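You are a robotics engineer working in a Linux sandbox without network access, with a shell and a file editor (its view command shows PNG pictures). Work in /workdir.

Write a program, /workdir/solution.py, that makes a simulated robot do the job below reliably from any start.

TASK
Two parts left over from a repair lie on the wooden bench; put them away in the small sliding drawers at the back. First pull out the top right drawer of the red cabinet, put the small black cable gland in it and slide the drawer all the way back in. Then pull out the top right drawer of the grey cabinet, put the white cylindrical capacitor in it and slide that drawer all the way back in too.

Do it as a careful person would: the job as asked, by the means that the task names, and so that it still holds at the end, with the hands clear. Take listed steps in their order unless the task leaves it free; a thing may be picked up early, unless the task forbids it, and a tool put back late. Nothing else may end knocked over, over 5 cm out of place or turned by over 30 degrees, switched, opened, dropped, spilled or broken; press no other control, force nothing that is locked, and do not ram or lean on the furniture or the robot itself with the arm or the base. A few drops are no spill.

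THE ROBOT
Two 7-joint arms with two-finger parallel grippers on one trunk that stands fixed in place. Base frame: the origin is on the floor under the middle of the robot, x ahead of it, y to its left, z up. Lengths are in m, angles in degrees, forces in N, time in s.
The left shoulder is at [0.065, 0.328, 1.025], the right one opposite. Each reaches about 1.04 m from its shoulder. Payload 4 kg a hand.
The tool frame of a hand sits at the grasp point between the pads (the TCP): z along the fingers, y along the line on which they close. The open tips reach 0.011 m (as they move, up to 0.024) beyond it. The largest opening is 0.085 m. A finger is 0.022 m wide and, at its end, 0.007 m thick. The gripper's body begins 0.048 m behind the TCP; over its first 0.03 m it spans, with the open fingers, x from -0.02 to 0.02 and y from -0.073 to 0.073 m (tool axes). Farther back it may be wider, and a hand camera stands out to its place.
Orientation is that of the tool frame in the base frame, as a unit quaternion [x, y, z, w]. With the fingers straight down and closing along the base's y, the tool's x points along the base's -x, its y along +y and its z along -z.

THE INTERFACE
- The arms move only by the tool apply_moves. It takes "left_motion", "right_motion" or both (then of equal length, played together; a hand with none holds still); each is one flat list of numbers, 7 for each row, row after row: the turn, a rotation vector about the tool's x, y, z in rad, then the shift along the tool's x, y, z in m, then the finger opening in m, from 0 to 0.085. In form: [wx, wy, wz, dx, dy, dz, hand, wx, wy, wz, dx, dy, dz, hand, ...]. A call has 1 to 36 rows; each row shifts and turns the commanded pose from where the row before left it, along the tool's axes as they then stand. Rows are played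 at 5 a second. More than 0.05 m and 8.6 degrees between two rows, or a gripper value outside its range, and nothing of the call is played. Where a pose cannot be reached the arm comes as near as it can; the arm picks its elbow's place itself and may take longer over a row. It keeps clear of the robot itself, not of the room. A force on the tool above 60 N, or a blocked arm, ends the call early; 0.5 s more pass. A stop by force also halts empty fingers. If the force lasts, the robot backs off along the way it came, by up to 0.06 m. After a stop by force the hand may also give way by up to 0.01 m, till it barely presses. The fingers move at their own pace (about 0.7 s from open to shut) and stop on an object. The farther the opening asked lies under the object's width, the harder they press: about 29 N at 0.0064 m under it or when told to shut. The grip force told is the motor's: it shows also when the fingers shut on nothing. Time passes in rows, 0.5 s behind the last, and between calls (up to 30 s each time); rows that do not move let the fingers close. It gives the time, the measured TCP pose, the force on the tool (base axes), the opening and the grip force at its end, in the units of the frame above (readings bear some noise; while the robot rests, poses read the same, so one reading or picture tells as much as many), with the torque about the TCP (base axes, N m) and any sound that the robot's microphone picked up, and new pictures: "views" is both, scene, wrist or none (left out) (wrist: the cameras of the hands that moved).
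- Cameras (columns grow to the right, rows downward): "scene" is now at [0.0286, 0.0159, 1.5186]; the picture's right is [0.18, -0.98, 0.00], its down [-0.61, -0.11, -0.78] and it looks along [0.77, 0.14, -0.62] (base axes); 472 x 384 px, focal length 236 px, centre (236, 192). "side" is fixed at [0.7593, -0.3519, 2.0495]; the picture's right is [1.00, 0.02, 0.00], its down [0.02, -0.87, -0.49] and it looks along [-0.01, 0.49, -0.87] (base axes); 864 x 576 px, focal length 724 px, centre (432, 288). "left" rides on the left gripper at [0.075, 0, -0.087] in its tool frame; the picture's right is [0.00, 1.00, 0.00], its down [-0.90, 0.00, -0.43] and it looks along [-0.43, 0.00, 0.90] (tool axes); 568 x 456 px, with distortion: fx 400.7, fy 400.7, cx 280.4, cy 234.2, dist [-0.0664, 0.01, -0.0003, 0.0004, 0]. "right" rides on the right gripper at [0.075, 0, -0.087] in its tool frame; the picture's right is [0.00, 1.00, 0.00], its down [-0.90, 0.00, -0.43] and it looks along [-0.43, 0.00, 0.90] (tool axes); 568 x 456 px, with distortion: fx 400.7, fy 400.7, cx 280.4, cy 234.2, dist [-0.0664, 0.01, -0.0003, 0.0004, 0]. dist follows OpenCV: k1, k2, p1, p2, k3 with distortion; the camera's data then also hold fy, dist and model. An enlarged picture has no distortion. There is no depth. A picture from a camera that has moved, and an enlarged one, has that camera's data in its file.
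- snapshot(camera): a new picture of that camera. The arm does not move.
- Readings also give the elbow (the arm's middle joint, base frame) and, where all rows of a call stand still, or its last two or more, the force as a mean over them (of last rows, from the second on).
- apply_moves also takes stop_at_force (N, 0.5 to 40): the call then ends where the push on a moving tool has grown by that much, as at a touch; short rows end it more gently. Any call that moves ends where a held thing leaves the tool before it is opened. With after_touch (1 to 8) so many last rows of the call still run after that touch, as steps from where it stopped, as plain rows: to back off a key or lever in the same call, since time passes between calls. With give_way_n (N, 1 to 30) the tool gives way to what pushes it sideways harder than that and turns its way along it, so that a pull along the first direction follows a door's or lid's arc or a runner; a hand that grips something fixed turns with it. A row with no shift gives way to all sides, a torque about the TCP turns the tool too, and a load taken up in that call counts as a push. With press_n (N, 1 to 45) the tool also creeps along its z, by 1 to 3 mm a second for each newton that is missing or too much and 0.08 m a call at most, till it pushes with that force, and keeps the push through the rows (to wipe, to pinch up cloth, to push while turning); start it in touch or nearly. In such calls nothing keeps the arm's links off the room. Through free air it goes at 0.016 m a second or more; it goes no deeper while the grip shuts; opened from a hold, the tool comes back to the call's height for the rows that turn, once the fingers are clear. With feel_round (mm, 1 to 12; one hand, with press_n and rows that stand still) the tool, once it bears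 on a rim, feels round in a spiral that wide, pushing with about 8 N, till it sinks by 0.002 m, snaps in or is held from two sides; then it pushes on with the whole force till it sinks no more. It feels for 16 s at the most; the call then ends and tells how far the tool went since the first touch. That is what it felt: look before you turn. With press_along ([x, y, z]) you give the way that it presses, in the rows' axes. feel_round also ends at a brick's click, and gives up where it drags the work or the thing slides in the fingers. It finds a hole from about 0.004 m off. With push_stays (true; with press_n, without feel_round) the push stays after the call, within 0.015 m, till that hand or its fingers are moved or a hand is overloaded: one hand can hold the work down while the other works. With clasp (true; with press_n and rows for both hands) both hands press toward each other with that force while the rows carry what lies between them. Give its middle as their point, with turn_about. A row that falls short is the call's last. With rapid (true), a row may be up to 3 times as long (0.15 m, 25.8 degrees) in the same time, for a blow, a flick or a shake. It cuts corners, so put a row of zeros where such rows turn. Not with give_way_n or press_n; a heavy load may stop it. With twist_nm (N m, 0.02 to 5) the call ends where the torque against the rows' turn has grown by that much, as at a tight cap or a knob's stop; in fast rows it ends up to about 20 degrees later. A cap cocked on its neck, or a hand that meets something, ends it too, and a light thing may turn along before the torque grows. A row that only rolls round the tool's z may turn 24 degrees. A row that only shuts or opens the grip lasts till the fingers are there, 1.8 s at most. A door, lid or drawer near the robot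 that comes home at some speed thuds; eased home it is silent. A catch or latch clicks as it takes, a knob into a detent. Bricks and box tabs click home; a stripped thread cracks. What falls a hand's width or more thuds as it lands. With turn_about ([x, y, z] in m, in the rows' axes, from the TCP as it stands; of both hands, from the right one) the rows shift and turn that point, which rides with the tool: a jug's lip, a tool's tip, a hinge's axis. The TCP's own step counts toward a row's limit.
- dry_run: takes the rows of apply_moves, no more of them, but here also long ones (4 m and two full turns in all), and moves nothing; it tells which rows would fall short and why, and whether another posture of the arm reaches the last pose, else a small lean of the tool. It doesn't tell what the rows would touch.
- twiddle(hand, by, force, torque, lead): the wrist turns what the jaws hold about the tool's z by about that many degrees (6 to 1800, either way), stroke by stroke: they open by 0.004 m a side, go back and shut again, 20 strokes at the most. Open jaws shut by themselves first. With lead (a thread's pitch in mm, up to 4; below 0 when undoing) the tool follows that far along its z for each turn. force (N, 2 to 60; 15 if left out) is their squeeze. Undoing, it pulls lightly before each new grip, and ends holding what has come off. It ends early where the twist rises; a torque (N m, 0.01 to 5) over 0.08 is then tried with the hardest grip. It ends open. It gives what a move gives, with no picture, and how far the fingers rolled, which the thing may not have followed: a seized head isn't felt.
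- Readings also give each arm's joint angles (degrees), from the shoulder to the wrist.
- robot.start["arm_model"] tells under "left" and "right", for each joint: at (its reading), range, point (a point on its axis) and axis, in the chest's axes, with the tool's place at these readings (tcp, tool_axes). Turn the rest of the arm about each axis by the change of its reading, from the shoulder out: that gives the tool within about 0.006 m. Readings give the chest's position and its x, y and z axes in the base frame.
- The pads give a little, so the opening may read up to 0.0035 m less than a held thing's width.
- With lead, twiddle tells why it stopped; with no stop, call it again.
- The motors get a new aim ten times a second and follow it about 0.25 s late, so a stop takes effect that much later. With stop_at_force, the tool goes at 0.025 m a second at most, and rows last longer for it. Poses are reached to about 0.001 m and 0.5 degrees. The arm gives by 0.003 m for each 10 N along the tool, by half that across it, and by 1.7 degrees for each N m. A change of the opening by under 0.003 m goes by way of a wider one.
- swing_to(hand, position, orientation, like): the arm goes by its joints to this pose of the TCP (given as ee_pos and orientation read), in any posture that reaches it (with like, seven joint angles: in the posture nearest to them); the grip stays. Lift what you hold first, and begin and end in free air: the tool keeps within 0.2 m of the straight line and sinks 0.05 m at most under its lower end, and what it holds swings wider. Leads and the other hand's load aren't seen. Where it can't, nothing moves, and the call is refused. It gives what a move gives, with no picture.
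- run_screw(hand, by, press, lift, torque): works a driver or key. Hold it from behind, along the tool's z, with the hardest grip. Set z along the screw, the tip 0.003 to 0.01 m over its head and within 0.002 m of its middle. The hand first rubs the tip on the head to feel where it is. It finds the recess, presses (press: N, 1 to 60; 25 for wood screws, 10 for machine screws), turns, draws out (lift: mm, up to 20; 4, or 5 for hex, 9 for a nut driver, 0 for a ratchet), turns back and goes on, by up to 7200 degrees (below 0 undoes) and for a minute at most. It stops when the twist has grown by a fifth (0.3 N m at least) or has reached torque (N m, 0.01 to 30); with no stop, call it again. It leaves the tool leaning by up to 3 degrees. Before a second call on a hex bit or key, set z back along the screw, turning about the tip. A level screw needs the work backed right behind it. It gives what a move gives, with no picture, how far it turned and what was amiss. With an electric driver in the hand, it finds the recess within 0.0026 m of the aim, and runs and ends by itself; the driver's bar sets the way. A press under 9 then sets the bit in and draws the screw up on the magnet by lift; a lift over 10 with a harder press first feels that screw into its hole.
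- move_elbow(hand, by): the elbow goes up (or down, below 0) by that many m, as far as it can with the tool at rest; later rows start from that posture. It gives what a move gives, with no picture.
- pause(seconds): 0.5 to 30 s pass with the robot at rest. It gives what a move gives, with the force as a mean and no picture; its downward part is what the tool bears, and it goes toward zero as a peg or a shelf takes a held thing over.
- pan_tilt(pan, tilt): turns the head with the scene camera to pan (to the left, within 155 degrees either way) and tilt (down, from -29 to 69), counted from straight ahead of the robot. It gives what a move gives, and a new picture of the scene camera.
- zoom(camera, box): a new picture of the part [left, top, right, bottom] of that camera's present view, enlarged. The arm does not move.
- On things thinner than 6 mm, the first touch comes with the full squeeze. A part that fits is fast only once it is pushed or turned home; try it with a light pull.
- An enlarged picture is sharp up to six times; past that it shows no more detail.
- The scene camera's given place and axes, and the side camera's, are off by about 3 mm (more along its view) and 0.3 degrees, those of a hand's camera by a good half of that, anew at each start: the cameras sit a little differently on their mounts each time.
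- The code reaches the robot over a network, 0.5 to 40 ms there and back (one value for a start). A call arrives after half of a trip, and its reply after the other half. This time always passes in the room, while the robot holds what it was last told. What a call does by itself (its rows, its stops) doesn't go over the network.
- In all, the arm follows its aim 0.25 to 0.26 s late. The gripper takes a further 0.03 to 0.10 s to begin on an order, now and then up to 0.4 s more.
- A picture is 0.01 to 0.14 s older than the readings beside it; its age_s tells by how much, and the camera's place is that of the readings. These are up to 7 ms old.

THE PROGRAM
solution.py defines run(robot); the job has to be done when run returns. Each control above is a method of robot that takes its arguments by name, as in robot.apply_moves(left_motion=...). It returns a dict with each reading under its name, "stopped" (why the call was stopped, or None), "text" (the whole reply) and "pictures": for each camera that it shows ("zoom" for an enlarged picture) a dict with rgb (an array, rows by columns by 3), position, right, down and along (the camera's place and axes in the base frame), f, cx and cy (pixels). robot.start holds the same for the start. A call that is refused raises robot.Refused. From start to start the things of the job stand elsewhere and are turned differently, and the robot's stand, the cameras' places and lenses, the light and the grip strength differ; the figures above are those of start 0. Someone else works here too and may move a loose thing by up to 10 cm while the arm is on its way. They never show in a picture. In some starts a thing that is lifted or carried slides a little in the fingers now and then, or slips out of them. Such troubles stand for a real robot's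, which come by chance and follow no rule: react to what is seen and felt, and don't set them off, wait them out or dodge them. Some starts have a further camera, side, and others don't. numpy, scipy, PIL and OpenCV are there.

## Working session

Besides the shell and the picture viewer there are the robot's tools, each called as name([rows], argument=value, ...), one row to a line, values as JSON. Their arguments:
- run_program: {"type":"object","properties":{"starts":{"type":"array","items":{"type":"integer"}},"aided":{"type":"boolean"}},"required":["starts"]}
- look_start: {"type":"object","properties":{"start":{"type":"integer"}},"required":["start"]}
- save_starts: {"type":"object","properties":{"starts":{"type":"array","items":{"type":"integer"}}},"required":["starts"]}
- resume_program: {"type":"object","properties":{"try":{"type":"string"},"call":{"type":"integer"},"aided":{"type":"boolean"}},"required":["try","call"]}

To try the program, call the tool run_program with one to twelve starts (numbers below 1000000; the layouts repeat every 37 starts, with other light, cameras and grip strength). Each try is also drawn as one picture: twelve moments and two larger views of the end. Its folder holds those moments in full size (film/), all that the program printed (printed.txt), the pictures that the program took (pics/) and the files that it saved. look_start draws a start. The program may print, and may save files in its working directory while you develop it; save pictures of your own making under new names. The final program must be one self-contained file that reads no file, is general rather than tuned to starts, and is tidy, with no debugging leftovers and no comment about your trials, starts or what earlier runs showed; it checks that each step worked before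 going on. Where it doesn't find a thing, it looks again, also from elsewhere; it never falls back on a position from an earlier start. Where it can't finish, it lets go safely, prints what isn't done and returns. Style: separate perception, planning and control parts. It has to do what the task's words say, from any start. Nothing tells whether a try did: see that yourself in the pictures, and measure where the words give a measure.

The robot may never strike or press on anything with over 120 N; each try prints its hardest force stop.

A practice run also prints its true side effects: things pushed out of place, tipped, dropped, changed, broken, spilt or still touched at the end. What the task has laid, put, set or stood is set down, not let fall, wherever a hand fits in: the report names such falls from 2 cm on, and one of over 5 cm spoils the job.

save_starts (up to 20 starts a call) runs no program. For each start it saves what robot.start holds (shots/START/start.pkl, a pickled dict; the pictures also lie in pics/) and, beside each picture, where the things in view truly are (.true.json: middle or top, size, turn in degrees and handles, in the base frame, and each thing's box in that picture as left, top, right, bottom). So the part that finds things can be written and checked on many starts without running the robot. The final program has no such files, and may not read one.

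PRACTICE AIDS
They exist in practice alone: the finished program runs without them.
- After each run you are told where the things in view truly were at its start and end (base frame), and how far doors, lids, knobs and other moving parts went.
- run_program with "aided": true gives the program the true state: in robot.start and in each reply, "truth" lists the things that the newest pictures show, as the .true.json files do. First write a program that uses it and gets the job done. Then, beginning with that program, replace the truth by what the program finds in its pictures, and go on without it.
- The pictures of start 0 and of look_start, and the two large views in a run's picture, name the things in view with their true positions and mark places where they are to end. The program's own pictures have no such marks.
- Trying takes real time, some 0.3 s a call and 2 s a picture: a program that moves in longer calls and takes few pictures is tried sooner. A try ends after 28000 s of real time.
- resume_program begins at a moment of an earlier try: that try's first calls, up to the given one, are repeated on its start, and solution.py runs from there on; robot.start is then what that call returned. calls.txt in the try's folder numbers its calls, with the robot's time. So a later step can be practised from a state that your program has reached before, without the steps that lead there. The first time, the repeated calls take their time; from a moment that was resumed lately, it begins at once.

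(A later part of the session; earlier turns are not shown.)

```bash
cd /workdir; cat dev/1d_eyes.py; cat dev/trace.py dev/survey_only.py dev/ds.py dev/t9.py
```

```text
class Eyes:
    """Aims the cameras, and finds the things in their pictures."""

    def __init__(self, body):
        self.body = body
        self.first_pan = body.readings["head pan, tilt"][0]
        self.head = Picture(body.readings["pictures"]["scene"]).position

    def face(self, point):
        sight = unit(point - self.head)
        return self.body.turn_head(azimuth_of(sight), -np.degrees(np.arcsin(sight[2])))

    def close_up(self, points, least_width=0):
        wide = self.face(points.mean(0))
        return self.body.zoom("scene", wide.box_around(wide.project(points), least_width))

    def find_red_cabinet(self):
        for turn in (0, -40, 40, -90, 90):
            wide = self.body.turn_head(self.first_pan + turn, 36)
            for patch in red_patches(wide):
                view = CabinetView(self.body.zoom("scene", wide.box_around(patch, 0.8 * wide.focal[0])))
                match, cabinet = view.search(wide.ray(patch))
                if match > 0.45:
                    cabinet = view.refine(cabinet)
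                    red, green, _ = view.frame_shade(cabinet)
                    if red > 1.4 * green:
                        return cabinet
        raise Trouble("the red cabinet is not in sight")

    def find_grey_cabinet(self, red):
        """Goes through the cabinets in line with the red one for that with a light, colourless frame."""
        for slot in (1, -1, 2, -2):
            guess = red.moved((0, slot * (CABINET_WIDTH + 0.05), 0))
            view = CabinetView(self.close_up(guess.place(grid_points([0], (-0.3, 0.3), (-0.03, 0.33)).reshape(-1, 3))))
            match, cabinet = view.slide(guess, 0.12, 0.02)
            if match > 0.33:
                cabinet = view.refine(cabinet)
                if view.frame_shade(cabinet).min() > 0.55:
                    return cabinet
        raise Trouble("the grey cabinet is not in sight")

    def check_cabinet(self, side, cabinet):
        """The cabinet's frame, as a hand's camera sees it from close by."""
        view = CabinetView(self.body.look(side))
        match, cabinet = view.slide(cabinet, 0.028, 0.032)
        if match < 0.15:
            raise Trouble("the cabinet is not where it was seen")
        return view.refine(cabinet)

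    def find_parts(self, wide, row, parts, places):
        """Looks for the parts in enlarged pieces of the head's present view that cover these places."""
        size = np.array([wide.width, wide.height]) / 3
        corners = grid_points(*[np.linspace(0, 2, 13)] * 2).reshape(-1, 2) * size
        pixels = wide.project(places[wide.shows(places, 8)])
        covers = np.all(np.abs(pixels - corners[:, None] - size / 2) < size / 2 - 8, -1)
        found = dict.fromkeys(parts)
        while covers.sum(1).max() > 3:
            best = covers.sum(1).argmax()
            view = BenchView(self.body.zoom("scene", wide.box_around(corners[best] + size / 2, size[0])), row)
            found = {part: best_of([seen, view.find(part)]) for part, seen in found.items()}
            covers = covers[:, ~covers[best]]
        return {part: seen for part, seen in found.items() if seen}

    def find_from_hand(self, side, row, part):
        return BenchView(self.body.look(side), row).find(part)




# ---- development trace
import sys, pickle
np.set_printoptions(precision=4, suppress=True, linewidth=200)
_call = Body.call
_print = print
TRUTH = {}
def log(*a):
    with open('trace.txt', 'a') as f: _print(*a, file=f)
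def print(*a):
    _print(*a); log('!!', *a)
def _traced(self, control, **a):
    who = [f.f_code.co_name for f in (sys._getframe(i) for i in range(1, 5)) if f.f_code.co_name not in ('play', 'run', 'w', 'shift')]
    self.n = getattr(self, 'n', 0) + 1
    for t in self.readings.get('truth', []): TRUTH[t['name']] = t
    try:
        r = _call(self, control, **a)
    except Trouble as e:
        log(self.n, who, 'REFUSED', e, a); _print('refused', control); raise
    for t in r.get('truth') or []: TRUTH[t['name']] = t
    side = a.get('hand') or ('left' if 'left_motion' in a else 'right' if 'right_motion' in a else None)
    if side:
        log(self.n, '%.0fs' % r['time_s'], '<'.join(who[:2]), side[0], self.pose(side)[0], 'F', r[side + '_ft_force'], 'gap', r[side + '_finger_gap'],
              'q', np.round(self.posture(side)).astype(int), ('like d%.0f' % np.abs(self.posture(side) - a['like']).max()) if 'like' in a else '',
              ('TOUCH' if 'as much as was asked' in r['stopped'] else 'STOP ' + r['stopped']) if r['stopped'] else '', [l for l in r['text'].split('\n') if 'sound' in l or 'heard' in l] or '')
    else:
        log(self.n, '<'.join(who[:3]), control, a)
    return r
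Body.call = _traced
def _show(v):
    if isinstance(v, Frame): return 'Frame %s yaw %.2f' % (v.origin, v.yaw)
    if isinstance(v, Sighting):
        t = TRUTH.get(v.part.name)
        return '%s mid %s %s match %.2f' % (v.part.name, v.along(v.part.length / 2), 'standing' if v.standing else 'lying %.0f' % azimuth_of(v.axis), v.match) + (' TRUE %s tilt %s yaw %s' % (t['centre'], t.get('tilt'), t.get('yaw')) if t else '')
    if isinstance(v, Grasp): return 'Grasp %s az %.0f tilt %.0f %s' % (v.side, v.azimuth, v.tilt, v.position)
    if isinstance(v, dict): return '; '.join(_show(x) for x in v.values())
    if isinstance(v, (tuple, list)): return ' '.join(_show(x) for x in v)
    return '%.5f' % v if isinstance(v, float) else str(v)
def _wrap(owner, name):
    f = owner[name] if isinstance(owner, dict) else getattr(owner, name)
    def w(*a, **k):
        r = f(*a, **k); log('  >', name, _show(r)); return r
    if isinstance(owner, dict): owner[name] = w
    else: setattr(owner, name, w)
for _n in ('find_red_cabinet', 'find_grey_cabinet', 'check_cabinet', 'find_parts', 'find_from_hand'): _wrap(Eyes, _n)
_wrap(BenchView, 'find'); _wrap(CabinetView, 'frame_shade'); _wrap(Job, 'choose_grasp'); _wrap(globals(), 'new_patch_in_drawer')
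_nd = Room.narrow_down
def _narrow(self, least, greatest, shoulders):
    _nd(self, least, greatest, shoulders); self.k = getattr(self, 'k', 0) + 1
    cv2.imwrite('map%d.png' % self.k, (np.vstack([m[::-1, ::-1] for m in (least, greatest, self.heights)]) * 800).astype(np.uint8))
Room.narrow_down = _narrow
_ab = Planner.arm_balls
def _balls(self):
    r = _ab(self); self.k = getattr(self, 'k', 0) + 1; pickle.dump(r, open('balls%d.pkl' % self.k, 'wb')); return r
Planner.arm_balls = _balls
def run(robot):
    job = Job(robot)
    for side in SIDES: job.body.shift(side, 0.09 * UP, step=0.01)
    drawers = keep_trying(3, job.find_drawers)
    job.survey()
    for k, n in (('red', 'third'), ('grey', 'second')):
        t = TRUTH[n + ' top right small parts cabinet drawer']; yaw = azimuth_of(-np.array(t['axis']))
        print(k, (1000 * Frame(np.array(t['handles'][0]), yaw).moved((0.008, 0, -TAB_HEIGHT)).local(drawers[k].frame.origin)).round(1), round(drawers[k].frame.yaw - yaw, 2))
    print(_show(job.room.parts))
import json, glob, re, os, sys
exec(open('/workdir/dev/0_head.py').read()+''.join(open(f).read() for f in sorted(glob.glob('/workdir/dev/1[a-d]_*.py'))))
np.set_printoptions(precision=4, suppress=True, linewidth=180)
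from sheet import sheet
def pic(f):
    d=json.load(open(f[:-4]+'.json')); d['rgb']=cv2.imread(f)[:,:,::-1]; p=Picture(d); p.name=f; return p
def truth(i):
    T={}
    for f in sorted(glob.glob(f'/workdir/shots/{i%37}/pics/000_*.true.json')):
        for t in json.load(open(f))['things']: T.setdefault(t['name'],t)
    return T
def cabs(i):
    T=truth(i); C={}
    for k,n in (('red','third'),('grey','second')):
        t=T[n+' top right small parts cabinet drawer']; yaw=azimuth_of(-np.array(t['axis']))
        C[k]=Frame(np.array(t['handles'][0]),yaw).moved((0.008,1.5*COLUMN_PITCH,-TAB_HEIGHT-TOP_DRAWER_FLOOR))
    return C
RUNS={0:'/workdir/runs/006_start0',**{i:f'/workdir/runs/007_start{i}' for i in (4,8,17,18,22)}}
def pics(run,kind): return [f for f in sorted(glob.glob(f'{run}/pics/*.png')) if re.search(kind,os.path.basename(f)) and not os.path.basename(f).startswith('000')]
def bgr(a): return np.clip(a,0,255).astype(np.uint8)[:,:,::-1].copy()
from ds import *
from multiprocessing import Pool
def one(r):
    i=int(r.split('start')[1]); C=cabs(i); z=pics(r,'zoom'); out=[]
    red=C['red']
    for k,f in zip((0,1,-1,2,-2),z[:5]):
        if i in (6,) and k in (2,-2) or i==20 and k==-2: continue
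        v=CabinetView(pic(f)); m,c=v.slide(red.moved((0,k*.45,0)),.12,.02)
        if m<.25: out.append('%d: %.2f'%(k,m)); continue
        c=v.refine(c); P=v.picture
        mid=(FRONT_BOTTOM+FRONT_TOP)/2
        zs=(mid+ROW_PITCH*np.arange(4)[:,None]+np.linspace(-.02,.02,5)).ravel()
        S=lambda x,y,z: P.sample(P.rgb,c.place(grid_points(x,y,z).reshape(1,-1,3)))[0]
        fr=np.median(S([0],COLUMN_PITCH*np.arange(-1.5,2),zs),0)
        bars=np.percentile(S([0],COLUMN_PITCH*np.arange(-1,2),zs),30,axis=0)/fr
        top=np.percentile(S(np.linspace(.02,.14,7),np.linspace(-.17,.17,12),[CABINET_HEIGHT]),25,axis=0)/fr
        e=red.moved((0,k*.43,0)).local(c.origin)*1000
        out.append('%d: %.2f b%.2f t%.2f%s'%(k,m,bars.min(),top.min(),(' e%s'%e.round()) if k in(0,1) else ''))
    return '%2d '%i+' | '.join(out)
if __name__=='__main__':
    print('\n'.join(Pool(os.cpu_count()).map(one,sorted(glob.glob('../data/008_*')))))
```

```bash
cd /workdir; cat dev/2_plan.py
```

```text
# ======================================================================================
# Planning
# ======================================================================================

TAB_TILT = 60                       # of the hand when it looks at a drawer and pulls it
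STATION = (-0.18, 0.0, 0.12)        # where the hand waits before a drawer, in the drawer's frame
ABOVE_DRAWER = 0.145                # height of the TCP over the floor before it goes in
HOVER = 0.075                       # height over a grasp from which the hand looks at the part
PATH_MARGIN = 0.04
PLACE_TILTS = (35, 40, 45, 50, 55, 60, 65)
PICK_TILTS = (-15, -5, 5, 15, 25, 35, 45, 55)
TOPPLING_LEAN = 38                  # a tall part let go at this lean comes to lie


def turns(axis, degrees):
    return Rotation.from_rotvec(np.radians(degrees)[:, None] * axis).as_matrix()


class Kinematics:
    """One arm as a chain of shoulder, elbow and wrist. Postures are rows of 7 joint angles."""

    # The elbow's swivel from its highest place, and the signs of the shoulder's and wrist's bends.
    BRANCHES = np.array(list(product(np.arange(-60, 61, 12.0), (1, -1), (1, -1))))

    def __init__(self, model, chest_position, chest_axes):
        to_base = np.array(chest_axes, float)
        self.limits = np.array(model["range"], float)
        self.points = np.array(model["point"]) @ to_base + chest_position
        self.axes = np.array(model["axis"]) @ to_base
        self.tcp = np.array(model["tcp"]) @ to_base + chest_position
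        self.tool = (np.array(model["tool_axes"]) @ to_base).T
        points, axes, tcp, tool = self.chain(-np.array([model["at"]], float))
        self.points, self.axes, self.tcp, self.tool = points[0], unit(axes[0]), tcp[0], tool[0]
        self.straight = self.tool[:, 2]
        along = (np.vstack([self.points[[1, 3, 5]], self.tcp]) - self.points[0]) @ self.straight
        self.shoulder = self.points[0] + along[0] * self.straight
        self.upper, self.fore, self.hand = np.diff(along)
        self.hand_balls = HAND_BALLS

    def carry(self, held):
        """Counts a part, given in the tool frame, as a piece of the hand; None empties the hand."""
        load = [[*held.along(t * held.part.length), held.part.radius] for t in (0.1, 0.9)] if held else []
        self.hand_balls = np.vstack([HAND_BALLS, *load])

    def chain(self, postures):
        """The joints' points and axes, the TCP and the tool's axes for each posture."""
        turn = np.tile(np.eye(3), (len(postures), 1, 1))
        shift = np.zeros((len(postures), 3))
        points, axes = [], []
        for point, axis, angles in zip(self.points, self.axes, postures.T):
            points.append(turn @ point + shift)
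            axes.append(turn @ axis)
            turn = turn @ turns(unit(axis), angles)
            shift = points[-1] - turn @ point
        return np.stack(points, 1), np.stack(axes, 1), turn @ self.tcp + shift, turn @ self.tool

    def balls(self, postures):
        """Centres and radii of balls that cover the arm: 3 + 5 on its links, then the hand's."""
        points, _, tcp, tool = self.chain(np.atleast_2d(postures))
        shoulder, elbow, wrist = points[:, 1], points[:, 3], points[:, 5]
        links = [shoulder + t * (elbow - shoulder) for t in (0.4, 0.6, 0.8)]
        links += [elbow + t * (wrist - elbow) for t in (0, 0.25, 0.5, 0.75, 1)]
        hand = tcp[:, None] + np.einsum("nij,kj->nki", tool, self.hand_balls[:, :3])
        radii = np.r_[0.06, 0.065, 0.07, 0.075, 0.065, 0.055, 0.055, 0.06, self.hand_balls[:, 3]]
        return np.concatenate([np.stack(links, 1), hand], 1), radii

    def stretch(self, position, axes):
        """The distance from shoulder to wrist as a share of the greatest."""
        wrist = position - self.hand * axes[:, 2]
        return np.linalg.norm(wrist - self.shoulder) / (self.upper + self.fore)

    def solve(self, position, axes):
        """Postures for a tool pose, one for each row of BRANCHES."""
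        wrists = np.tile(position - self.hand * axes[:, 2], (len(self.BRANCHES), 1))
        rough = self.solve_without_offsets(wrists, axes)
        return self.solve_without_offsets(wrists + position - self.chain(rough)[2], axes)

    def solve_without_offsets(self, wrists, axes):
        swivel, shoulder_sign, wrist_sign = self.BRANCHES.T
        line = wrists - self.shoulder
        span, way = np.linalg.norm(line, axis=1, keepdims=True), unit(line)
        cos = np.clip((self.upper ** 2 + span ** 2 - self.fore ** 2) / (2 * self.upper * span), -1, 1)
        outward = np.einsum("nij,nj->ni", turns(way, swivel), unit(UP - way * way[:, 2:]))
        upper = cos * way + np.sqrt(1 - cos ** 2) * outward
        aims = (upper, unit(line - self.upper * upper), np.tile(axes[:, 2], (len(line), 1)))
        frame, angles = np.tile(np.eye(3), (len(line), 1, 1)), []
        for joint, aim, sign in zip((0, 2, 4), aims, (shoulder_sign, np.ones(len(line)), wrist_sign)):
            local = np.einsum("nji,nj->ni", frame, aim)
            bend = sign[:, None] * np.cross(self.axes[joint + 1], self.straight)
            roll = self.angle(bend, local, self.axes[joint])
            pitch = sign * np.degrees(np.arccos(np.clip(local @ self.straight, -1, 1)))
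            frame = frame @ turns(self.axes[joint], roll) @ turns(self.axes[joint + 1], pitch)
            angles += [roll, pitch]
        local = np.einsum("nji,j->ni", frame, axes[:, 0])
        return np.column_stack(angles + [self.angle(self.tool[:, 0], local, self.axes[6])])

    @staticmethod
    def angle(start, end, axis):
        return np.degrees(np.arctan2(np.cross(start, end) @ axis, np.sum(start * end, -1)))

    def slack(self, postures):
        """How far each posture keeps from the joints' ends."""
        return np.minimum(postures - self.limits[:, 0], self.limits[:, 1] - postures).min(-1)


def box_distance(points, low, high):
    beyond = np.maximum(np.subtract(low, points), np.subtract(points, high))
    return np.linalg.norm(np.maximum(beyond, 0), axis=-1) + np.minimum(beyond.max(-1), 0)


class Room:
    """What the arms have to keep clear of."""

    def __init__(self, level):
        self.level = level          # the hand and forearm stay above this height
        self.row = None             # a frame on the cabinets' front, at the bench's height
        self.open_drawers = {}
        self.heights = np.full((len(BENCH_X), len(BENCH_Y)), TALLEST_THING)
        self.clutter = None
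        self.parts = {}

    def cells(self):
        return self.row.place(grid_points(BENCH_X, BENCH_Y, [0])[:, :, 0])

    def narrow_down(self, least, greatest, shoulders):
        """Takes in new bounds on the heights of the things on the bench."""
        self.heights = np.clip(self.heights, least, greatest)
        for shoulder in shoulders:
            beside = np.linalg.norm((self.cells() - shoulder)[..., :2], axis=-1) < 0.19
            self.heights[beside] = least[beside]
        free = np.arange(0, 0.5, BENCH_CELL) >= ndimage.grey_opening(self.heights, (2, 2))[:, :, None]
        self.clutter = ndimage.distance_transform_edt(free) * BENCH_CELL - BENCH_CELL / 2

    def to_things(self, points, ignored=None):
        """Distances from points to the loose things."""
        distance = np.full(points.shape[:-1], 1.0)
        if self.clutter is not None:
            cells = (self.row.local(points) - [BENCH_X[0], BENCH_Y[0], 0]) / BENCH_CELL
            distance = ndimage.map_coordinates(self.clutter, np.moveaxis(cells, -1, 0), order=1, cval=1.0)
        for part, seen in self.parts.items():
            if part is not ignored:
                for spot in np.linspace(0.2, 0.9, 3) * part.length:
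                    gap = np.linalg.norm(points - seen.along(spot), axis=-1) - part.radius
                    distance = np.minimum(distance, gap)
        return distance

    def to_furniture(self, points):
        """Distances from points to the cabinets, the wall behind them and any open drawer."""
        if self.row is None:
            return np.full(points.shape[:-1], 1.0)
        local = self.row.local(points)
        distance = np.minimum(box_distance(local, (-TAB_LENGTH, -5, -5), (5, 5, CABINET_HEIGHT)),
                              CABINET_DEPTH - local[..., 0])
        for drawer in self.open_drawers.values():
            low = (-DRAWER_TRAVEL - TAB_LENGTH, -FRONT_WIDTH / 2, 0)
            high = (0, FRONT_WIDTH / 2, DRAWER_RIM)
            distance = np.minimum(distance, box_distance(drawer.local(points), low, high))
        return distance


@dataclass(frozen=True)
class Grasp:
    side: str
    position: np.ndarray
    azimuth: float
    tilt: float
    held: Sighting          # the part in the tool frame
    posture: np.ndarray = None

    @property
    def axes(self):
        return tool_axes(self.azimuth, self.tilt)

    @property
    def opening(self):
        """Of the fingers on their way down."""
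        return self.held.part.widths[1] + 0.03

    def fits(self, gap):
        return self.held.part.widths[0] < gap < self.held.part.widths[1]

    def poses(self):
        return [(self.position + HOVER * UP, self.axes), (self.position, self.axes)]


@dataclass(frozen=True)
class Release:
    """How a held part goes into a drawer: the hand's tilt and the TCP in the drawer's frame."""
    tilt: float
    spot: np.ndarray
    fall: float

    def poses(self, drawer):
        axes = tool_axes(drawer.yaw, self.tilt)
        above = (self.spot[0] - 0.025, 0, ABOVE_DRAWER)
        return [(drawer.place(above), axes), (drawer.place(self.spot), axes)]


def drawer_poses(drawer):
    """The station before a drawer, and the two ends of the pull."""
    axes = tool_axes(drawer.yaw, TAB_TILT)
    spots = (STATION, (STATION[0], 0, TAB_HEIGHT), (-0.02, 0, TAB_HEIGHT))
    return [(drawer.place(spot), axes) for spot in spots]


def grasp_at(side, seen, azimuth, tilt, hold):
    """The grasp that closes the pads' lowest corner on the part's axis, at hold from its foot."""
    axes, tip = tool_axes(azimuth, tilt), tip_reach(seen.part.widths[1])
    pad = np.array([-0.006 * np.clip(tilt / 30, -1, 1), 0, tip - (0.006 if seen.standing else 0.007)])
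    position = seen.along(hold) - axes @ pad
    held = replace(seen, foot=(seen.foot - position) @ axes, axis=seen.axis @ axes)
    return Grasp(side, position, azimuth, tilt, held)


def adjusted(grasp, expected, seen):
    """The grasp carried over to a newer sighting of its part, or None if the two differ too much."""
    turn = 0.0 if seen.standing else (azimuth_of(seen.axis) - azimuth_of(expected.axis) + 180) % 360 - 180
    if seen.standing != expected.standing or np.linalg.norm(seen.centre - expected.centre) > 0.02 or abs(turn) > 20:
        return None
    axes = tool_axes(grasp.azimuth + turn, grasp.tilt)
    return replace(grasp, position=seen.foot - axes @ grasp.held.foot, azimuth=grasp.azimuth + turn)


def release_for(held, tilt):
    """Where to let go of a held part at this tilt, or None if it would not come to rest well.

    The finger linkage is wider than the drawer, so its rim limits how deep the hand goes.
    """
    part, axes = held.part, tool_axes(0, tilt)
    hung = replace(held, foot=axes @ held.foot, axis=axes @ held.axis)
    outline = hung.outline()
    lean = np.degrees(np.arccos(abs(hung.axis[2])))
    if part.must_lie and lean < TOPPLING_LEAN:
        return None
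    height = max(0.0535 + (tilt - 45) * 0.00042, -outline[:, 2].min())
    depth = min(-0.060, -0.022 - outline[:, 0].max())
    if depth < -0.080 or depth + outline[:, 0].min() < 0.015 - DRAWER_TRAVEL:
        return None
    resting = part.middle if lean < 25 and hung.axis[2] > 0 else part.radius
    return Release(tilt, np.array([depth, 0, height]), height + hung.centre[2] - resting)


class Planner:
    """Chooses hands, grasps, postures and paths that keep clear of the room and the robot."""

    def __init__(self, start, room):
        self.room = room
        self.chest = np.array(start["chest position"])
        self.arms = {side: Kinematics(start["arm_model"][side], self.chest, start["chest axes"])
                     for side in SIDES}
        self.postures = {side: np.array(start[side + "_joint angles"]) for side in SIDES}

    def clearance(self, side, postures, ignored=None, working=False, alone=False):
        """The arm's least distance from anything, for each posture.

        A working hand is meant to come near the furniture. With alone, the other arm is left out.
        """
        centres, radii = self.arms[side].balls(postures)
        distance = self.room.to_things(centres, ignored)
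        fixed = self.room.to_furniture(centres)
        fixed[:, 3:] = np.minimum(fixed[:, 3:], centres[:, 3:, 2] - self.room.level)
        if working:
            fixed[:, 8:] += PATH_MARGIN
        distance = np.minimum(distance, fixed)
        to_mast = box_distance(centres - self.chest, (-0.10, -0.07, -1), (0.07, 0.07, 0.56))
        distance = np.minimum(distance, to_mast)
        to_upper_arm = np.linalg.norm(centres[:, 7:, None] - centres[:, None, :2], axis=-1).min(-1)
        to_bases = [box_distance(centres[:, 7:] - arm.shoulder, -UP, 0 * UP) for arm in self.arms.values()]
        distance[:, 7:] = np.minimum(distance[:, 7:], np.min([to_upper_arm, *to_bases], 0) - 0.055)
        if not alone:
            other = SIDES[1 - SIDES.index(side)]
            their_centres, their_radii = self.arms[other].balls(self.postures[other])
            to_other = np.linalg.norm(centres[:, :, None] - their_centres[0], axis=-1) - their_radii
            distance = np.minimum(distance, to_other.min(-1))
        return (distance - radii).min(-1)

    def posture_for(self, side, poses, ignored=None):
        """The best posture at the first pose from which the hand can go on through the others.

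        Returns its cost and the posture, or None.
        """
        arm = self.arms[side]
        stretches = [arm.stretch(*pose) for pose in poses]
        if max(stretches) > 0.982 or min(stretches) < 0.36:
            return None
        postures, swivel = np.stack([arm.solve(*pose) for pose in poses]), arm.BRANCHES[:, 0]
        slack = arm.slack(postures).min(0)
        sweep = np.ptp(postures, axis=0).max(-1)
        usable = (slack > 5) & (sweep < 90)
        if not usable.any():
            return None
        postures, swivel, slack, sweep = postures[:, usable], swivel[usable], slack[usable], sweep[usable]
        clearance = np.min([self.clearance(side, at, ignored, working=i > 0, alone=True)
                            for i, at in enumerate(postures)], 0)
        cost = (3 * np.clip(1 - clearance / 0.06, 0, None) ** 2 + np.clip(1 - slack / 25, 0, 1)
                + 0.5 * (swivel / 60) ** 2 + (sweep / 90) ** 2
                + 0.5 * np.clip(1 - np.abs(postures[..., 5]).min(0) / 20, 0, 1)
                + np.linalg.norm(postures[0] - self.postures[side], axis=-1) / 300
                + 10 * max(max(stretches) - 0.93, 0) + 3 * max(0.5 - min(stretches), 0))
        cost[clearance < 0.004] = np.inf
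        best = np.argmin(cost)
        return (cost[best], postures[0, best]) if np.isfinite(cost[best]) else None

    def parking(self, side, aside):
        """A pose beside the trunk, high and out of the head's view."""
        azimuth = aside if side == "left" else -aside
        position = self.arms[side].shoulder + 0.60 * heading(azimuth) + 0.25 * UP
        return position, tool_axes(azimuth, 45)

    def arm_balls(self):
        """Centres and radii of balls that cover both arms as they stand."""
        balls = [(arm.shoulder, 0.075) for arm in self.arms.values()]
        for side, arm in self.arms.items():
            centres, radii = arm.balls(self.postures[side])
            balls += zip(centres[0], radii)
        return balls

    def reachable_places(self):
        """Places all over the bench that a hand may get to."""
        places = self.room.cells()[BENCH_X > -0.6][::3, ::3].reshape(-1, 3)
        reach = np.min([np.linalg.norm(places - arm.shoulder, axis=1) for arm in self.arms.values()], 0)
        return places[reach < 0.95]

    def lookouts(self, side):
        """Poses from which a hand's camera looks straight down on the bench."""
        row = self.room.row
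        poses = [(row.place((-0.3, y, 0.42)), tool_axes(row.yaw, 25)) for y in (0.1, -0.25, 0.5)]
        return [pose for pose in poses if self.posture_for(side, [pose])]

    def hand_for(self, drawer):
        """The hand that works this drawer best."""
        options = {side: self.posture_for(side, drawer_poses(drawer)) for side in SIDES}
        options = {side: option[0] + 10 * np.linalg.norm(drawer.origin - self.arms[side].shoulder)
                   for side, option in options.items() if option}
        if not options:
            raise Trouble("neither hand reaches the drawer")
        return min(options, key=options.get)

    def grasp_options(self, side, seen):
        if seen.standing:
            azimuths, holds = np.arange(-180, 180, 15.0), (seen.part.hold_standing,)
        else:
            azimuths, holds = azimuth_of(seen.axis) + np.array([0, 180]), seen.part.holds_lying
        return [[grasp_at(side, seen, azimuth, tilt, hold) for azimuth in azimuths]
                for tilt, hold in product(PICK_TILTS, holds)]

    def ranked(self, grasps, extra_cost):
        """The reachable ones of these grasps with their postures and costs."""
        for grasp in grasps:
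            option = self.posture_for(grasp.side, grasp.poses(), grasp.held.part)
            if option:
                yield option[0] + extra_cost, replace(grasp, posture=option[1])

    def placing_costs(self, side, drawer):
        """The cost of going into the drawer at each tilt that this hand can do it with."""
        costs = {}
        for tilt in PLACE_TILTS:
            option = self.posture_for(side, Release(tilt, np.array([-0.06, 0, 0.055]), 0).poses(drawer))
            if option:
                costs[tilt] = option[0]
        return costs

    @staticmethod
    def best_release(held, costs):
        """The cost and the way of releasing a held part that lets it fall least, or None."""
        releases = [release_for(held, tilt) for tilt in costs]
        options = [(0.5 * costs[r.tilt] + 60 * r.fall + 150 * max(r.fall - 0.018, 0), r)
                   for r in releases if r and r.fall < 0.04]
        return min(options, key=lambda option: option[0], default=None)

    def grasps_for_drawer(self, seen, drawer, preferred):
        """Costs and grasps with which the part can be put into the drawer, the best first."""
        options = []
        for side in SIDES:
            costs = self.placing_costs(side, drawer)
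            for alike in self.grasp_options(side, seen) if costs else ():
                for group in ([alike] if seen.standing else [[grasp] for grasp in alike]):
                    release = self.best_release(group[0].held, costs)
                    if release:
                        options += self.ranked(group, release[0] + (side != preferred))
        return sorted(options, key=lambda option: option[0])

    def ways_to_set_down(self, grasp, spots):
        """Costs and grasps that have the held part rest on one of these spots, the best first."""
        options = []
        for rank, spot in enumerate(spots):
            turned = [replace(grasp, azimuth=azimuth) for azimuth in np.arange(-180, 180, 30.0)]
            moved = [replace(way, position=np.append((spot - way.axes @ way.held.centre)[:2], grasp.position[2]))
                     for way in turned]
            options += self.ranked(moved, rank)
        return sorted(options, key=lambda option: option[0])

    def handy_spots(self, drawer):
        """Free spots on the bench before a drawer, the freest first."""
        spots = drawer.place(grid_points((-0.25, -0.33), (-0.1, 0, 0.1, 0.2), [-TOP_DRAWER_FLOOR]).reshape(-1, 3))
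        room = self.room.to_things(spots)
        return [spots[i] for i in np.argsort(-np.minimum(room, 0.2), kind="stable") if room[i] > 0.08]

    def grasps_for_moving(self, seen, spots):
        """Costs and grasps with which the part can be moved to one of these spots."""
        options = [option for side in SIDES for alike in self.grasp_options(side, seen)
                   for option in self.ranked(alike, abs(alike[0].tilt - 15) / 30)]
        options.sort(key=lambda option: option[0])
        return [option for option in options[:6] if self.ways_to_set_down(option[1], spots)]

    def path(self, side, goal, ignored=None):
        """Postures that lead from the arm's present one to goal on clear straight stretches."""
        arm, start = self.arms[side], self.postures[side]
        ends = self.clearance(side, np.array([start, goal]), ignored)

        def clear(corners, margin):
            steps = np.vstack([np.linspace(a, b, int(np.abs(b - a).max() / 3) + 2)
                               for a, b in zip(corners, corners[1:])])
            from_ends = np.abs(steps[:, None] - np.array([start, goal])).max(-1)
            needed = np.minimum(margin, (ends - 0.003 + 0.001 * from_ends).min(-1))
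            return np.all(self.clearance(side, steps, ignored) >= needed)

        random = np.random.default_rng(0)
        routes = [[start, goal]]
        for shares, spread in product(((0.5,), (0.25,), (0.75,), (0.2, 0.8)), (10, 20, 35)):
            for _ in range(40):
                vias = [start + share * (goal - start) + random.normal(0, spread, 7) for share in shares]
                if arm.slack(np.array(vias)).min() > 5:
                    routes.append([start, *vias, goal])
        routes.sort(key=lambda corners: np.linalg.norm(np.diff(corners, axis=0), axis=1).sum())
        for margin in (PATH_MARGIN, PATH_MARGIN / 2):
            for corners in routes:
                if clear(corners, margin):
                    return corners
        raise Trouble("no clear path for the %s arm" % side)
```

```bash
cd /workdir; cat dev/3_control.py
```

```text
# ======================================================================================
# Control
# ======================================================================================

TOUCH_FORCE = 3.5
CLEAR_OPENING = 0.078       # the fingers are clear of a tab, and of the camera's view
TAB_OPENING = 0.064         # the fingers straddle the tab and bear on the drawer's front alone
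PARKING_AZIMUTHS = (100, 122)


class Refusal(Trouble):
    """The robot turned a call down, and nothing moved."""


def keep_trying(times, step, *arguments):
    for tries_left in reversed(range(times)):
        try:
            return step(*arguments)
        except Trouble as trouble:
            if not tries_left:
                raise
            print("Trying again: %s." % trouble)


class Body:
    """The robot's controls, with the latest readings and the poses the hands were last sent to."""

    def __init__(self, robot):
        self.robot = robot
        self.readings = dict(robot.start)
        self.aims = {side: self.pose(side) for side in SIDES}
        self.openings = {side: FULL_OPENING for side in SIDES}

    def call(self, control, **arguments):
        try:
            reply = getattr(self.robot, control)(**arguments)
        except self.robot.Refused as refusal:
            raise Refusal("%s was refused: %s" % (control, refusal)) from None
        self.readings.update({name: value for name, value in reply.items() if value is not None})
        return reply

    def pose(self, side):
        return (np.array(self.readings[side + "_ee_pos"], float),
                Rotation.from_quat(self.readings[side + "_orientation"]).as_matrix())

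    def posture(self, side):
        return np.array(self.readings[side + "_joint angles"], float)

    def gap(self, side):
        return self.readings[side + "_finger_gap"]

    def look(self, camera):
        return Picture(self.call("snapshot", camera=camera)["pictures"][camera])

    def zoom(self, camera, box):
        return Picture(self.call("zoom", camera=camera, box=box)["pictures"]["zoom"])

    def turn_head(self, pan, tilt):
        reply = self.call("pan_tilt", pan=float(np.clip(pan, -150, 150)), tilt=float(np.clip(tilt, -25, 68)))
        return Picture(reply["pictures"]["scene"])

    def play(self, side, rows, **options):
        """Plays rows of turns and shifts; returns why they were stopped, if they were."""
        motion = [float(value) for row in rows for value in (*row, self.openings[side])]
        return self.call("apply_moves", **{side + "_motion": motion}, **options)["stopped"]

    def grip(self, side, opening):
        self.openings[side] = float(np.clip(opening, 0, FULL_OPENING))
        self.play(side, np.zeros((5, 6)))
        return self.gap(side)

    def line(self, side, position, axes=None, step=0.02, guard=None):
        """Moves the TCP straight to a position. With guard, a push that great ends the move,
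        and the answer tells whether it did."""
        start, start_axes = self.aims[side]
        axes = start_axes if axes is None else axes
        shift, turn = position - start, Rotation.from_matrix(start_axes.T @ axes).as_rotvec()
        count = int(np.clip(np.ceil(max(np.linalg.norm(shift) / step, np.linalg.norm(turn) / 0.1)), 1, 34))
        frames = start_axes @ Rotation.from_rotvec(np.outer(np.arange(count) / count, turn)).as_matrix()
        rows = [np.r_[turn, shift @ frame] / count for frame in frames]
        if guard:
            stopped = self.play(side, rows, stop_at_force=guard)
        else:
            stopped = self.play(side, rows + [np.zeros(6)])
        reached = self.pose(side)[0]
        if not stopped and np.linalg.norm(reached - position) < 0.006:
            self.aims[side] = (np.array(position, float), axes)
            return False
        if guard and stopped and "as much as was asked" in stopped:
            share = np.clip((reached - start) @ shift / (shift @ shift), 0, 1)
            self.aims[side] = (start + share * shift, start_axes @ Rotation.from_rotvec(share * turn).as_matrix())
            return True
        self.aims[side] = self.pose(side)
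        raise Trouble("the %s hand did not get there: %s" % (side, stopped or "it fell short"))

    def shift(self, side, by, **options):
        return self.line(side, self.aims[side][0] + by, **options)

    def swing(self, side, position, axes, posture):
        reply = self.call("swing_to", hand=side, position=position.tolist(), like=posture.tolist(),
                          orientation=Rotation.from_matrix(axes).as_quat().tolist())
        if reply["stopped"]:
            self.aims[side] = self.pose(side)
            raise Trouble("the %s arm was stopped: %s" % (side, reply["stopped"]))
        self.aims[side] = (np.array(position, float), axes)


class Arms:
    """Takes the arms through the room on planned paths."""

    def __init__(self, body, planner):
        self.body, self.planner = body, planner
        self.parked = {}
        self.grasp = None           # of the part that a hand holds

    def update_planner(self):
        self.planner.postures = {side: self.body.posture(side) for side in SIDES}

    def take_hold(self, grasp):
        self.grasp = grasp
        self.planner.arms[grasp.side].carry(grasp.held)

    def lose_hold(self):
        self.planner.arms[self.grasp.side].carry(None)
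        self.grasp = None

    def check_hold(self):
        grasp = self.grasp
        if grasp and not grasp.fits(self.body.gap(grasp.side)):
            self.lose_hold()
            raise Trouble("the %s slipped out of the fingers" % grasp.held.part.name)

    def travel(self, side, poses, ignored=None):
        """Takes the hand to the first of these poses, in a posture that suits them all."""
        self.update_planner()
        option = self.planner.posture_for(side, poses, ignored)
        if option is None:
            raise Trouble("the %s hand cannot get to its place" % side)
        corners = self.planner.path(side, option[1], ignored)
        stops = np.vstack([corners[0]] + [np.linspace(a, b, int(np.abs(b - a).max() / 40) + 2)[1:]
                                          for a, b in zip(corners, corners[1:])])
        self.parked.pop(side, None)
        for start, end in zip(stops, stops[1:]):
            _, _, positions, axes = self.planner.arms[side].chain(np.linspace(start, end, 4)[1:])
            if np.array_equal(end, stops[-1]):
                positions[-1], axes[-1] = poses[0]
            try:
                self.body.swing(side, positions[-1], axes[-1], end)
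            except Refusal:
                for pose in zip(positions, axes):
                    if self.body.line(side, *pose, step=0.01, guard=10):
                        raise Trouble("something is in the way of the %s hand" % side) from None
            self.check_hold()
        self.update_planner()

    def park(self, sides=SIDES, aside=PARKING_AZIMUTHS[0]):
        for side in sides:
            if self.parked.get(side) != aside:
                self.travel(side, [self.planner.parking(side, aside)])
                self.parked[side] = aside

    def go(self, side, poses, ignored=None):
        """Travels with the other arm out of the way."""
        self.park([other for other in SIDES if other != side and other not in self.parked])
        self.travel(side, poses, ignored)


class Drawer:
    """The top right drawer of a cabinet, and the way a hand works it.

    Its frame lies on the cabinet's front, in the middle of the drawer's floor.
    """

    IN_CABINET = np.array([0, -1.5 * COLUMN_PITCH, TOP_DRAWER_FLOOR])

    def __init__(self, colour, cabinet, arms, eyes):
        self.colour, self.arms, self.eyes = colour, arms, eyes
        self.body, self.room = arms.body, arms.planner.room
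        self.frame = cabinet.moved(self.IN_CABINET)
        self.side = None
        self.empty = None           # a picture of it, open, from the station

    @property
    def is_open(self):
        return self.colour in self.room.open_drawers

    def at_tab(self, distance, opening):
        """The TCP's place when the fingers' foremost corners are this far before the shut drawer."""
        tilt = np.radians(TAB_TILT)
        ahead = tip_reach(opening) * np.sin(tilt) + FINGER_HALF_WIDTH * np.cos(tilt)
        return self.frame.place((FRONT_RECESS - ahead - distance, 0, TAB_HEIGHT - 0.001))

    def fingers_out(self, opening):
        """How far the fingers are from where they bear on the shut drawer."""
        return (self.at_tab(0, opening) - self.body.pose(self.side)[0]) @ self.frame.axes[0]

    def go_to_station(self):
        poses = drawer_poses(self.frame)
        position, axes = self.body.aims[self.side]
        turn = np.degrees(Rotation.from_matrix(axes.T @ poses[0][1]).magnitude())
        if np.linalg.norm(position - poses[0][0]) < 0.16 and turn < 35 and self.frame.local(position)[2] > 0:
            self.body.line(self.side, *poses[0])
        else:
            self.arms.go(self.side, poses)

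    def withdraw(self):
        """Lets go of the tab and takes the hand back to the station."""
        self.body.grip(self.side, CLEAR_OPENING)
        self.body.shift(self.side, -0.03 * self.frame.axes[0], step=0.008)
        self.go_to_station()

    def pinch_tab(self):
        if abs(self.body.grip(self.side, TAB_WIDTH - 0.012) - TAB_WIDTH) > 0.004:
            raise Trouble("the fingers missed the tab of the %s cabinet's drawer" % self.colour)

    def feel_for_tab(self):
        """Corrects the frame by touch: across by pinching the tab, and in depth on the drawer's front."""
        body, side = self.body, self.side
        inward, across, _ = self.frame.axes
        body.line(side, self.at_tab(0.045, TAB_WIDTH), tool_axes(self.frame.yaw, TAB_TILT))
        if body.line(side, self.at_tab(0.007, TAB_WIDTH), step=0.005, guard=TOUCH_FORCE):
            body.shift(side, -0.007 * inward)
        self.pinch_tab()
        for _ in range(2):
            body.shift(side, across * ((body.pose(side)[0] - body.aims[side][0]) @ across))
        self.frame = self.frame.moved((0, self.frame.local(body.pose(side)[0])[1], 0))
        body.grip(side, TAB_OPENING)
        if not body.line(side, self.at_tab(-0.012, TAB_OPENING), step=0.002, guard=TOUCH_FORCE):
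            raise Trouble("the front of the %s cabinet's drawer is not where it was seen" % self.colour)
        self.frame = self.frame.moved((-self.fingers_out(TAB_OPENING), 0, 0))

    def pull(self):
        """Pulls the drawer out to its stop, from where the fingers bear on its front."""
        body, side = self.body, self.side
        body.line(side, self.at_tab(self.fingers_out(TAB_OPENING) + 0.003, TAB_WIDTH))
        self.pinch_tab()
        self.room.open_drawers[self.colour] = self.frame
        body.line(side, self.at_tab(DRAWER_TRAVEL - 0.009, TAB_WIDTH), step=0.005, guard=25)
        body.line(side, self.at_tab(DRAWER_TRAVEL + 0.009, TAB_WIDTH), step=0.002, guard=6)
        if abs(body.gap(side) - TAB_WIDTH) > 0.004 or self.fingers_out(TAB_WIDTH) < DRAWER_TRAVEL - 0.004:
            raise Trouble("the %s cabinet's drawer did not come right out" % self.colour)

    def open(self):
        if self.is_open:
            self.shut()
        self.arms.update_planner()
        self.side = self.side or self.arms.planner.hand_for(self.frame)
        self.go_to_station()
        self.body.grip(self.side, CLEAR_OPENING)
        cabinet = self.eyes.check_cabinet(self.side, self.frame.moved(-self.IN_CABINET))
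        self.frame = cabinet.moved(self.IN_CABINET)
        try:
            self.feel_for_tab()
            self.pull()
        finally:
            self.withdraw()
        self.empty = self.body.look(self.side)

    def shows(self, part):
        """Whether the part is seen in the open drawer."""
        self.go_to_station()
        self.body.grip(self.side, CLEAR_OPENING)
        area = new_patch_in_drawer(self.empty, self.body.look(self.side), self.frame)
        return area > 0.2 * 2 * part.radius * part.length

    def shut(self):
        """Eases the drawer home. Where it sticks, it is pulled out again."""
        body, side = self.body, self.side
        self.go_to_station()
        body.grip(side, TAB_OPENING + 0.004)
        try:
            body.line(side, self.at_tab(DRAWER_TRAVEL + 0.035, TAB_OPENING))
            body.line(side, self.at_tab(0.012, TAB_OPENING), step=0.005, guard=10)
            body.grip(side, TAB_OPENING)
            body.line(side, self.at_tab(-0.008, TAB_OPENING), step=0.002, guard=5)
            left_open = self.fingers_out(TAB_OPENING)
            if left_open > 0.0025:
                self.pull()
                raise Trouble("the %s cabinet's drawer stuck %.0f mm from shut" % (self.colour, 1000 * left_open))
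            if left_open < -0.004:
                raise Trouble("the fingers missed the %s cabinet's drawer" % self.colour)
            del self.room.open_drawers[self.colour]
        finally:
            self.withdraw()


class Job:
    def __init__(self, robot):
        self.body = Body(robot)
        self.room = Room(level=min(self.body.pose(side)[0][2] for side in SIDES) + 0.02)
        self.planner = Planner(robot.start, self.room)
        self.arms = Arms(self.body, self.planner)
        self.eyes = Eyes(self.body)
        self.first_view = Picture(robot.start["pictures"]["scene"]), self.planner.arm_balls()
        self.parkings = cycle(PARKING_AZIMUTHS)
        self.on_bench = [GLAND, CAPACITOR]

    # ---- looking about

    def find_drawers(self):
        self.arms.park(aside=next(self.parkings))
        red = self.eyes.find_red_cabinet()
        cabinets = {"red": red, "grey": self.eyes.find_grey_cabinet(red)}
        self.room.row, self.room.level = red, red.origin[2]
        with suppress(Trouble):
            self.map_bench(*self.first_view)
        return {colour: Drawer(colour, cabinet, self.arms, self.eyes) for colour, cabinet in cabinets.items()}

    def map_bench(self, picture, arm_balls):
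        bounds = BenchView(picture, self.room.row).heights(arm_balls)
        self.room.narrow_down(*bounds, [arm.shoulder for arm in self.planner.arms.values()])

    def look_over_bench(self):
        wide = self.eyes.face(self.room.row.place((-0.3, 0.05, 0)))
        self.arms.update_planner()
        self.map_bench(wide, self.planner.arm_balls())
        return wide

    def survey(self, aside=PARKING_AZIMUTHS[0]):
        """Maps the bench with the arms out of the view, and finds the parts on it."""
        self.arms.park(aside=aside)
        wide = self.look_over_bench()
        self.room.parts = self.eyes.find_parts(wide, self.room.row, self.on_bench, self.planner.reachable_places())

    def search_for(self, part):
        """Looks for a part with the head, past the arms in two ways, then from above with each hand."""
        for aside in PARKING_AZIMUTHS:
            self.survey(aside)
            if part in self.room.parts:
                return
        for side in SIDES:
            for pose in self.planner.lookouts(side):
                self.arms.go(side, [pose])
                self.body.grip(side, FULL_OPENING)
                seen = self.eyes.find_from_hand(side, self.room.row, part)
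                if seen:
                    self.room.parts[part] = seen
                    return
        raise Trouble("the %s is nowhere in sight" % part.name)

    # ---- handling a part

    def hover_over(self, part, choose):
        """Brings a hand over the part and looks again. Returns the grasp for what it sees."""
        for _ in range(4):
            self.arms.update_planner()
            grasp = choose(self.room.parts[part])
            self.arms.go(grasp.side, grasp.poses(), part)
            self.body.grip(grasp.side, CLEAR_OPENING)
            expected = self.room.parts.pop(part)
            seen = self.eyes.find_from_hand(grasp.side, self.room.row, part)
            if seen is None:
                raise Trouble("the %s is no longer where it was seen" % part.name)
            self.room.parts[part] = seen
            grasp = adjusted(grasp, expected, seen)
            if grasp:
                return grasp
        raise Trouble("the %s does not stay where it is seen" % part.name)

    def pick(self, part, choose):
        body, grasp = self.body, self.hover_over(part, choose)
        side, (hover, spot) = grasp.side, (position for position, _ in grasp.poses())
        del self.room.parts[part]
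        try:
            body.grip(side, grasp.opening)
            body.line(side, spot + 0.05 * UP, grasp.axes, step=0.01)
            if body.line(side, spot, step=0.005, guard=TOUCH_FORCE):
                body.shift(side, 0.003 * UP)
            if body.aims[side][0][2] > spot[2] + 0.008:
                raise Trouble("something is in the way of the fingers beside the %s" % part.name)
            if not grasp.fits(body.grip(side, 0)):
                body.grip(side, grasp.opening)
                raise Trouble("the fingers missed the %s" % part.name)
            self.arms.take_hold(replace(grasp, position=body.aims[side][0]))
        finally:
            body.line(side, hover, step=0.01)
        self.arms.check_hold()

    def let_go(self):
        side = self.arms.grasp.side
        self.arms.check_hold()
        self.body.grip(side, self.body.gap(side) + 0.008)
        self.arms.lose_hold()

    def set_down(self, spots):
        """Sets the held part down on the first of these spots on the bench that suits the arm."""
        self.arms.update_planner()
        ways = self.planner.ways_to_set_down(self.arms.grasp, spots)
        if not ways:
            raise Trouble("there is no place to set the part down")
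        way = ways[0][1]
        hover, spot = (position for position, _ in way.poses())
        self.arms.go(way.side, way.poses())
        try:
            if not self.body.line(way.side, spot + 0.012 * UP, step=0.005, guard=TOUCH_FORCE):
                self.body.line(way.side, spot - 0.01 * UP, step=0.002, guard=TOUCH_FORCE)
            self.let_go()
            self.body.grip(way.side, way.opening)
        finally:
            self.body.line(way.side, hover, step=0.01)

    def put_in(self, drawer):
        """Lowers the held part into the open drawer till it or the hand touches, and lets go."""
        body, grasp = self.body, self.arms.grasp
        side = grasp.side
        self.arms.update_planner()
        option = self.planner.best_release(grasp.held, self.planner.placing_costs(side, drawer.frame))
        if option is None:
            raise Trouble("the %s is held badly for the drawer" % grasp.held.part.name)
        poses = option[1].poses(drawer.frame)
        above, spot = (position for position, _ in poses)
        self.arms.go(side, poses)
        try:
            if not body.line(side, spot + 0.015 * UP, step=0.005, guard=TOUCH_FORCE):
                body.line(side, spot - 0.014 * UP, step=0.002, guard=TOUCH_FORCE)
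            if body.aims[side][0][2] > spot[2] + 0.022:
                raise Trouble("something is in the way of the hand over the drawer")
            body.shift(side, np.clip(spot[2] - body.aims[side][0][2], 0.002, 0.005) * UP)
            self.let_go()
        finally:
            body.line(side, above, step=0.008)

    def put_back(self):
        """Sets down what a hand still holds, near where it was taken up."""
        with suppress(Trouble):
            self.arms.check_hold()
        grasp = self.arms.grasp
        if grasp:
            self.set_down([grasp.position + grasp.axes @ grasp.held.centre])

    def choose_grasp(self, seen, drawer):
        options = (self.planner.grasps_for_drawer(seen, drawer.frame, drawer.side)
                   or self.planner.grasps_for_moving(seen, self.planner.handy_spots(drawer.frame)))
        if not options:
            del self.room.parts[seen.part]
            raise Trouble("no hand can get at the %s" % seen.part.name)
        return options[0][1]

    def load(self, part, drawer):
        """Gets the part into the open drawer, from wherever it is now."""
        self.put_back()
        if part not in self.room.parts:
            if drawer.shows(part):
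                return
            self.search_for(part)
        self.pick(part, lambda seen: self.choose_grasp(seen, drawer))
        grasp = self.arms.grasp
        if not self.planner.best_release(grasp.held, self.planner.placing_costs(grasp.side, drawer.frame)):
            self.set_down(self.planner.handy_spots(drawer.frame))
            raise Trouble("the %s had to be moved to a better place first" % part.name)
        self.put_in(drawer)
        if not drawer.shows(part):
            raise Trouble("the %s is not seen in the drawer" % part.name)

    # ---- the whole job

    def put_away(self, part, drawer):
        keep_trying(2, self.survey)
        try:
            keep_trying(3, drawer.open)
            self.room.level = drawer.frame.origin[2] - TOP_DRAWER_FLOOR
            self.room.row = self.room.row.moved((self.room.level - self.room.row.origin[2]) * UP)
            with suppress(Trouble):
                self.look_over_bench()
            keep_trying(7, self.load, part, drawer)
            self.on_bench.remove(part)
        finally:
            keep_trying(2, self.put_back)
            if drawer.is_open:
                keep_trying(3, drawer.shut)

    def carry_out(self):
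        """Does the job. Returns what is not done."""
        tasks = {GLAND: "red", CAPACITOR: "grey"}
        not_done = []
        try:
            for side in SIDES:
                self.body.shift(side, 0.09 * UP, step=0.01)
            drawers = keep_trying(3, self.find_drawers)
        except Trouble as trouble:
            return ["nothing is put away: %s" % trouble]
        for part, colour in tasks.items():
            try:
                self.put_away(part, drawers[colour])
            except Trouble as trouble:
                not_done.append("putting the %s away in the %s cabinet: %s" % (part.name, colour, trouble))
        with suppress(Trouble):
            self.arms.park()
        return not_done


def run(robot):
    not_done = Job(robot).carry_out()
    for what in not_done:
        print("Not done: %s." % what)
    if not not_done:
        print("Both parts are put away, and both drawers are shut.")
```

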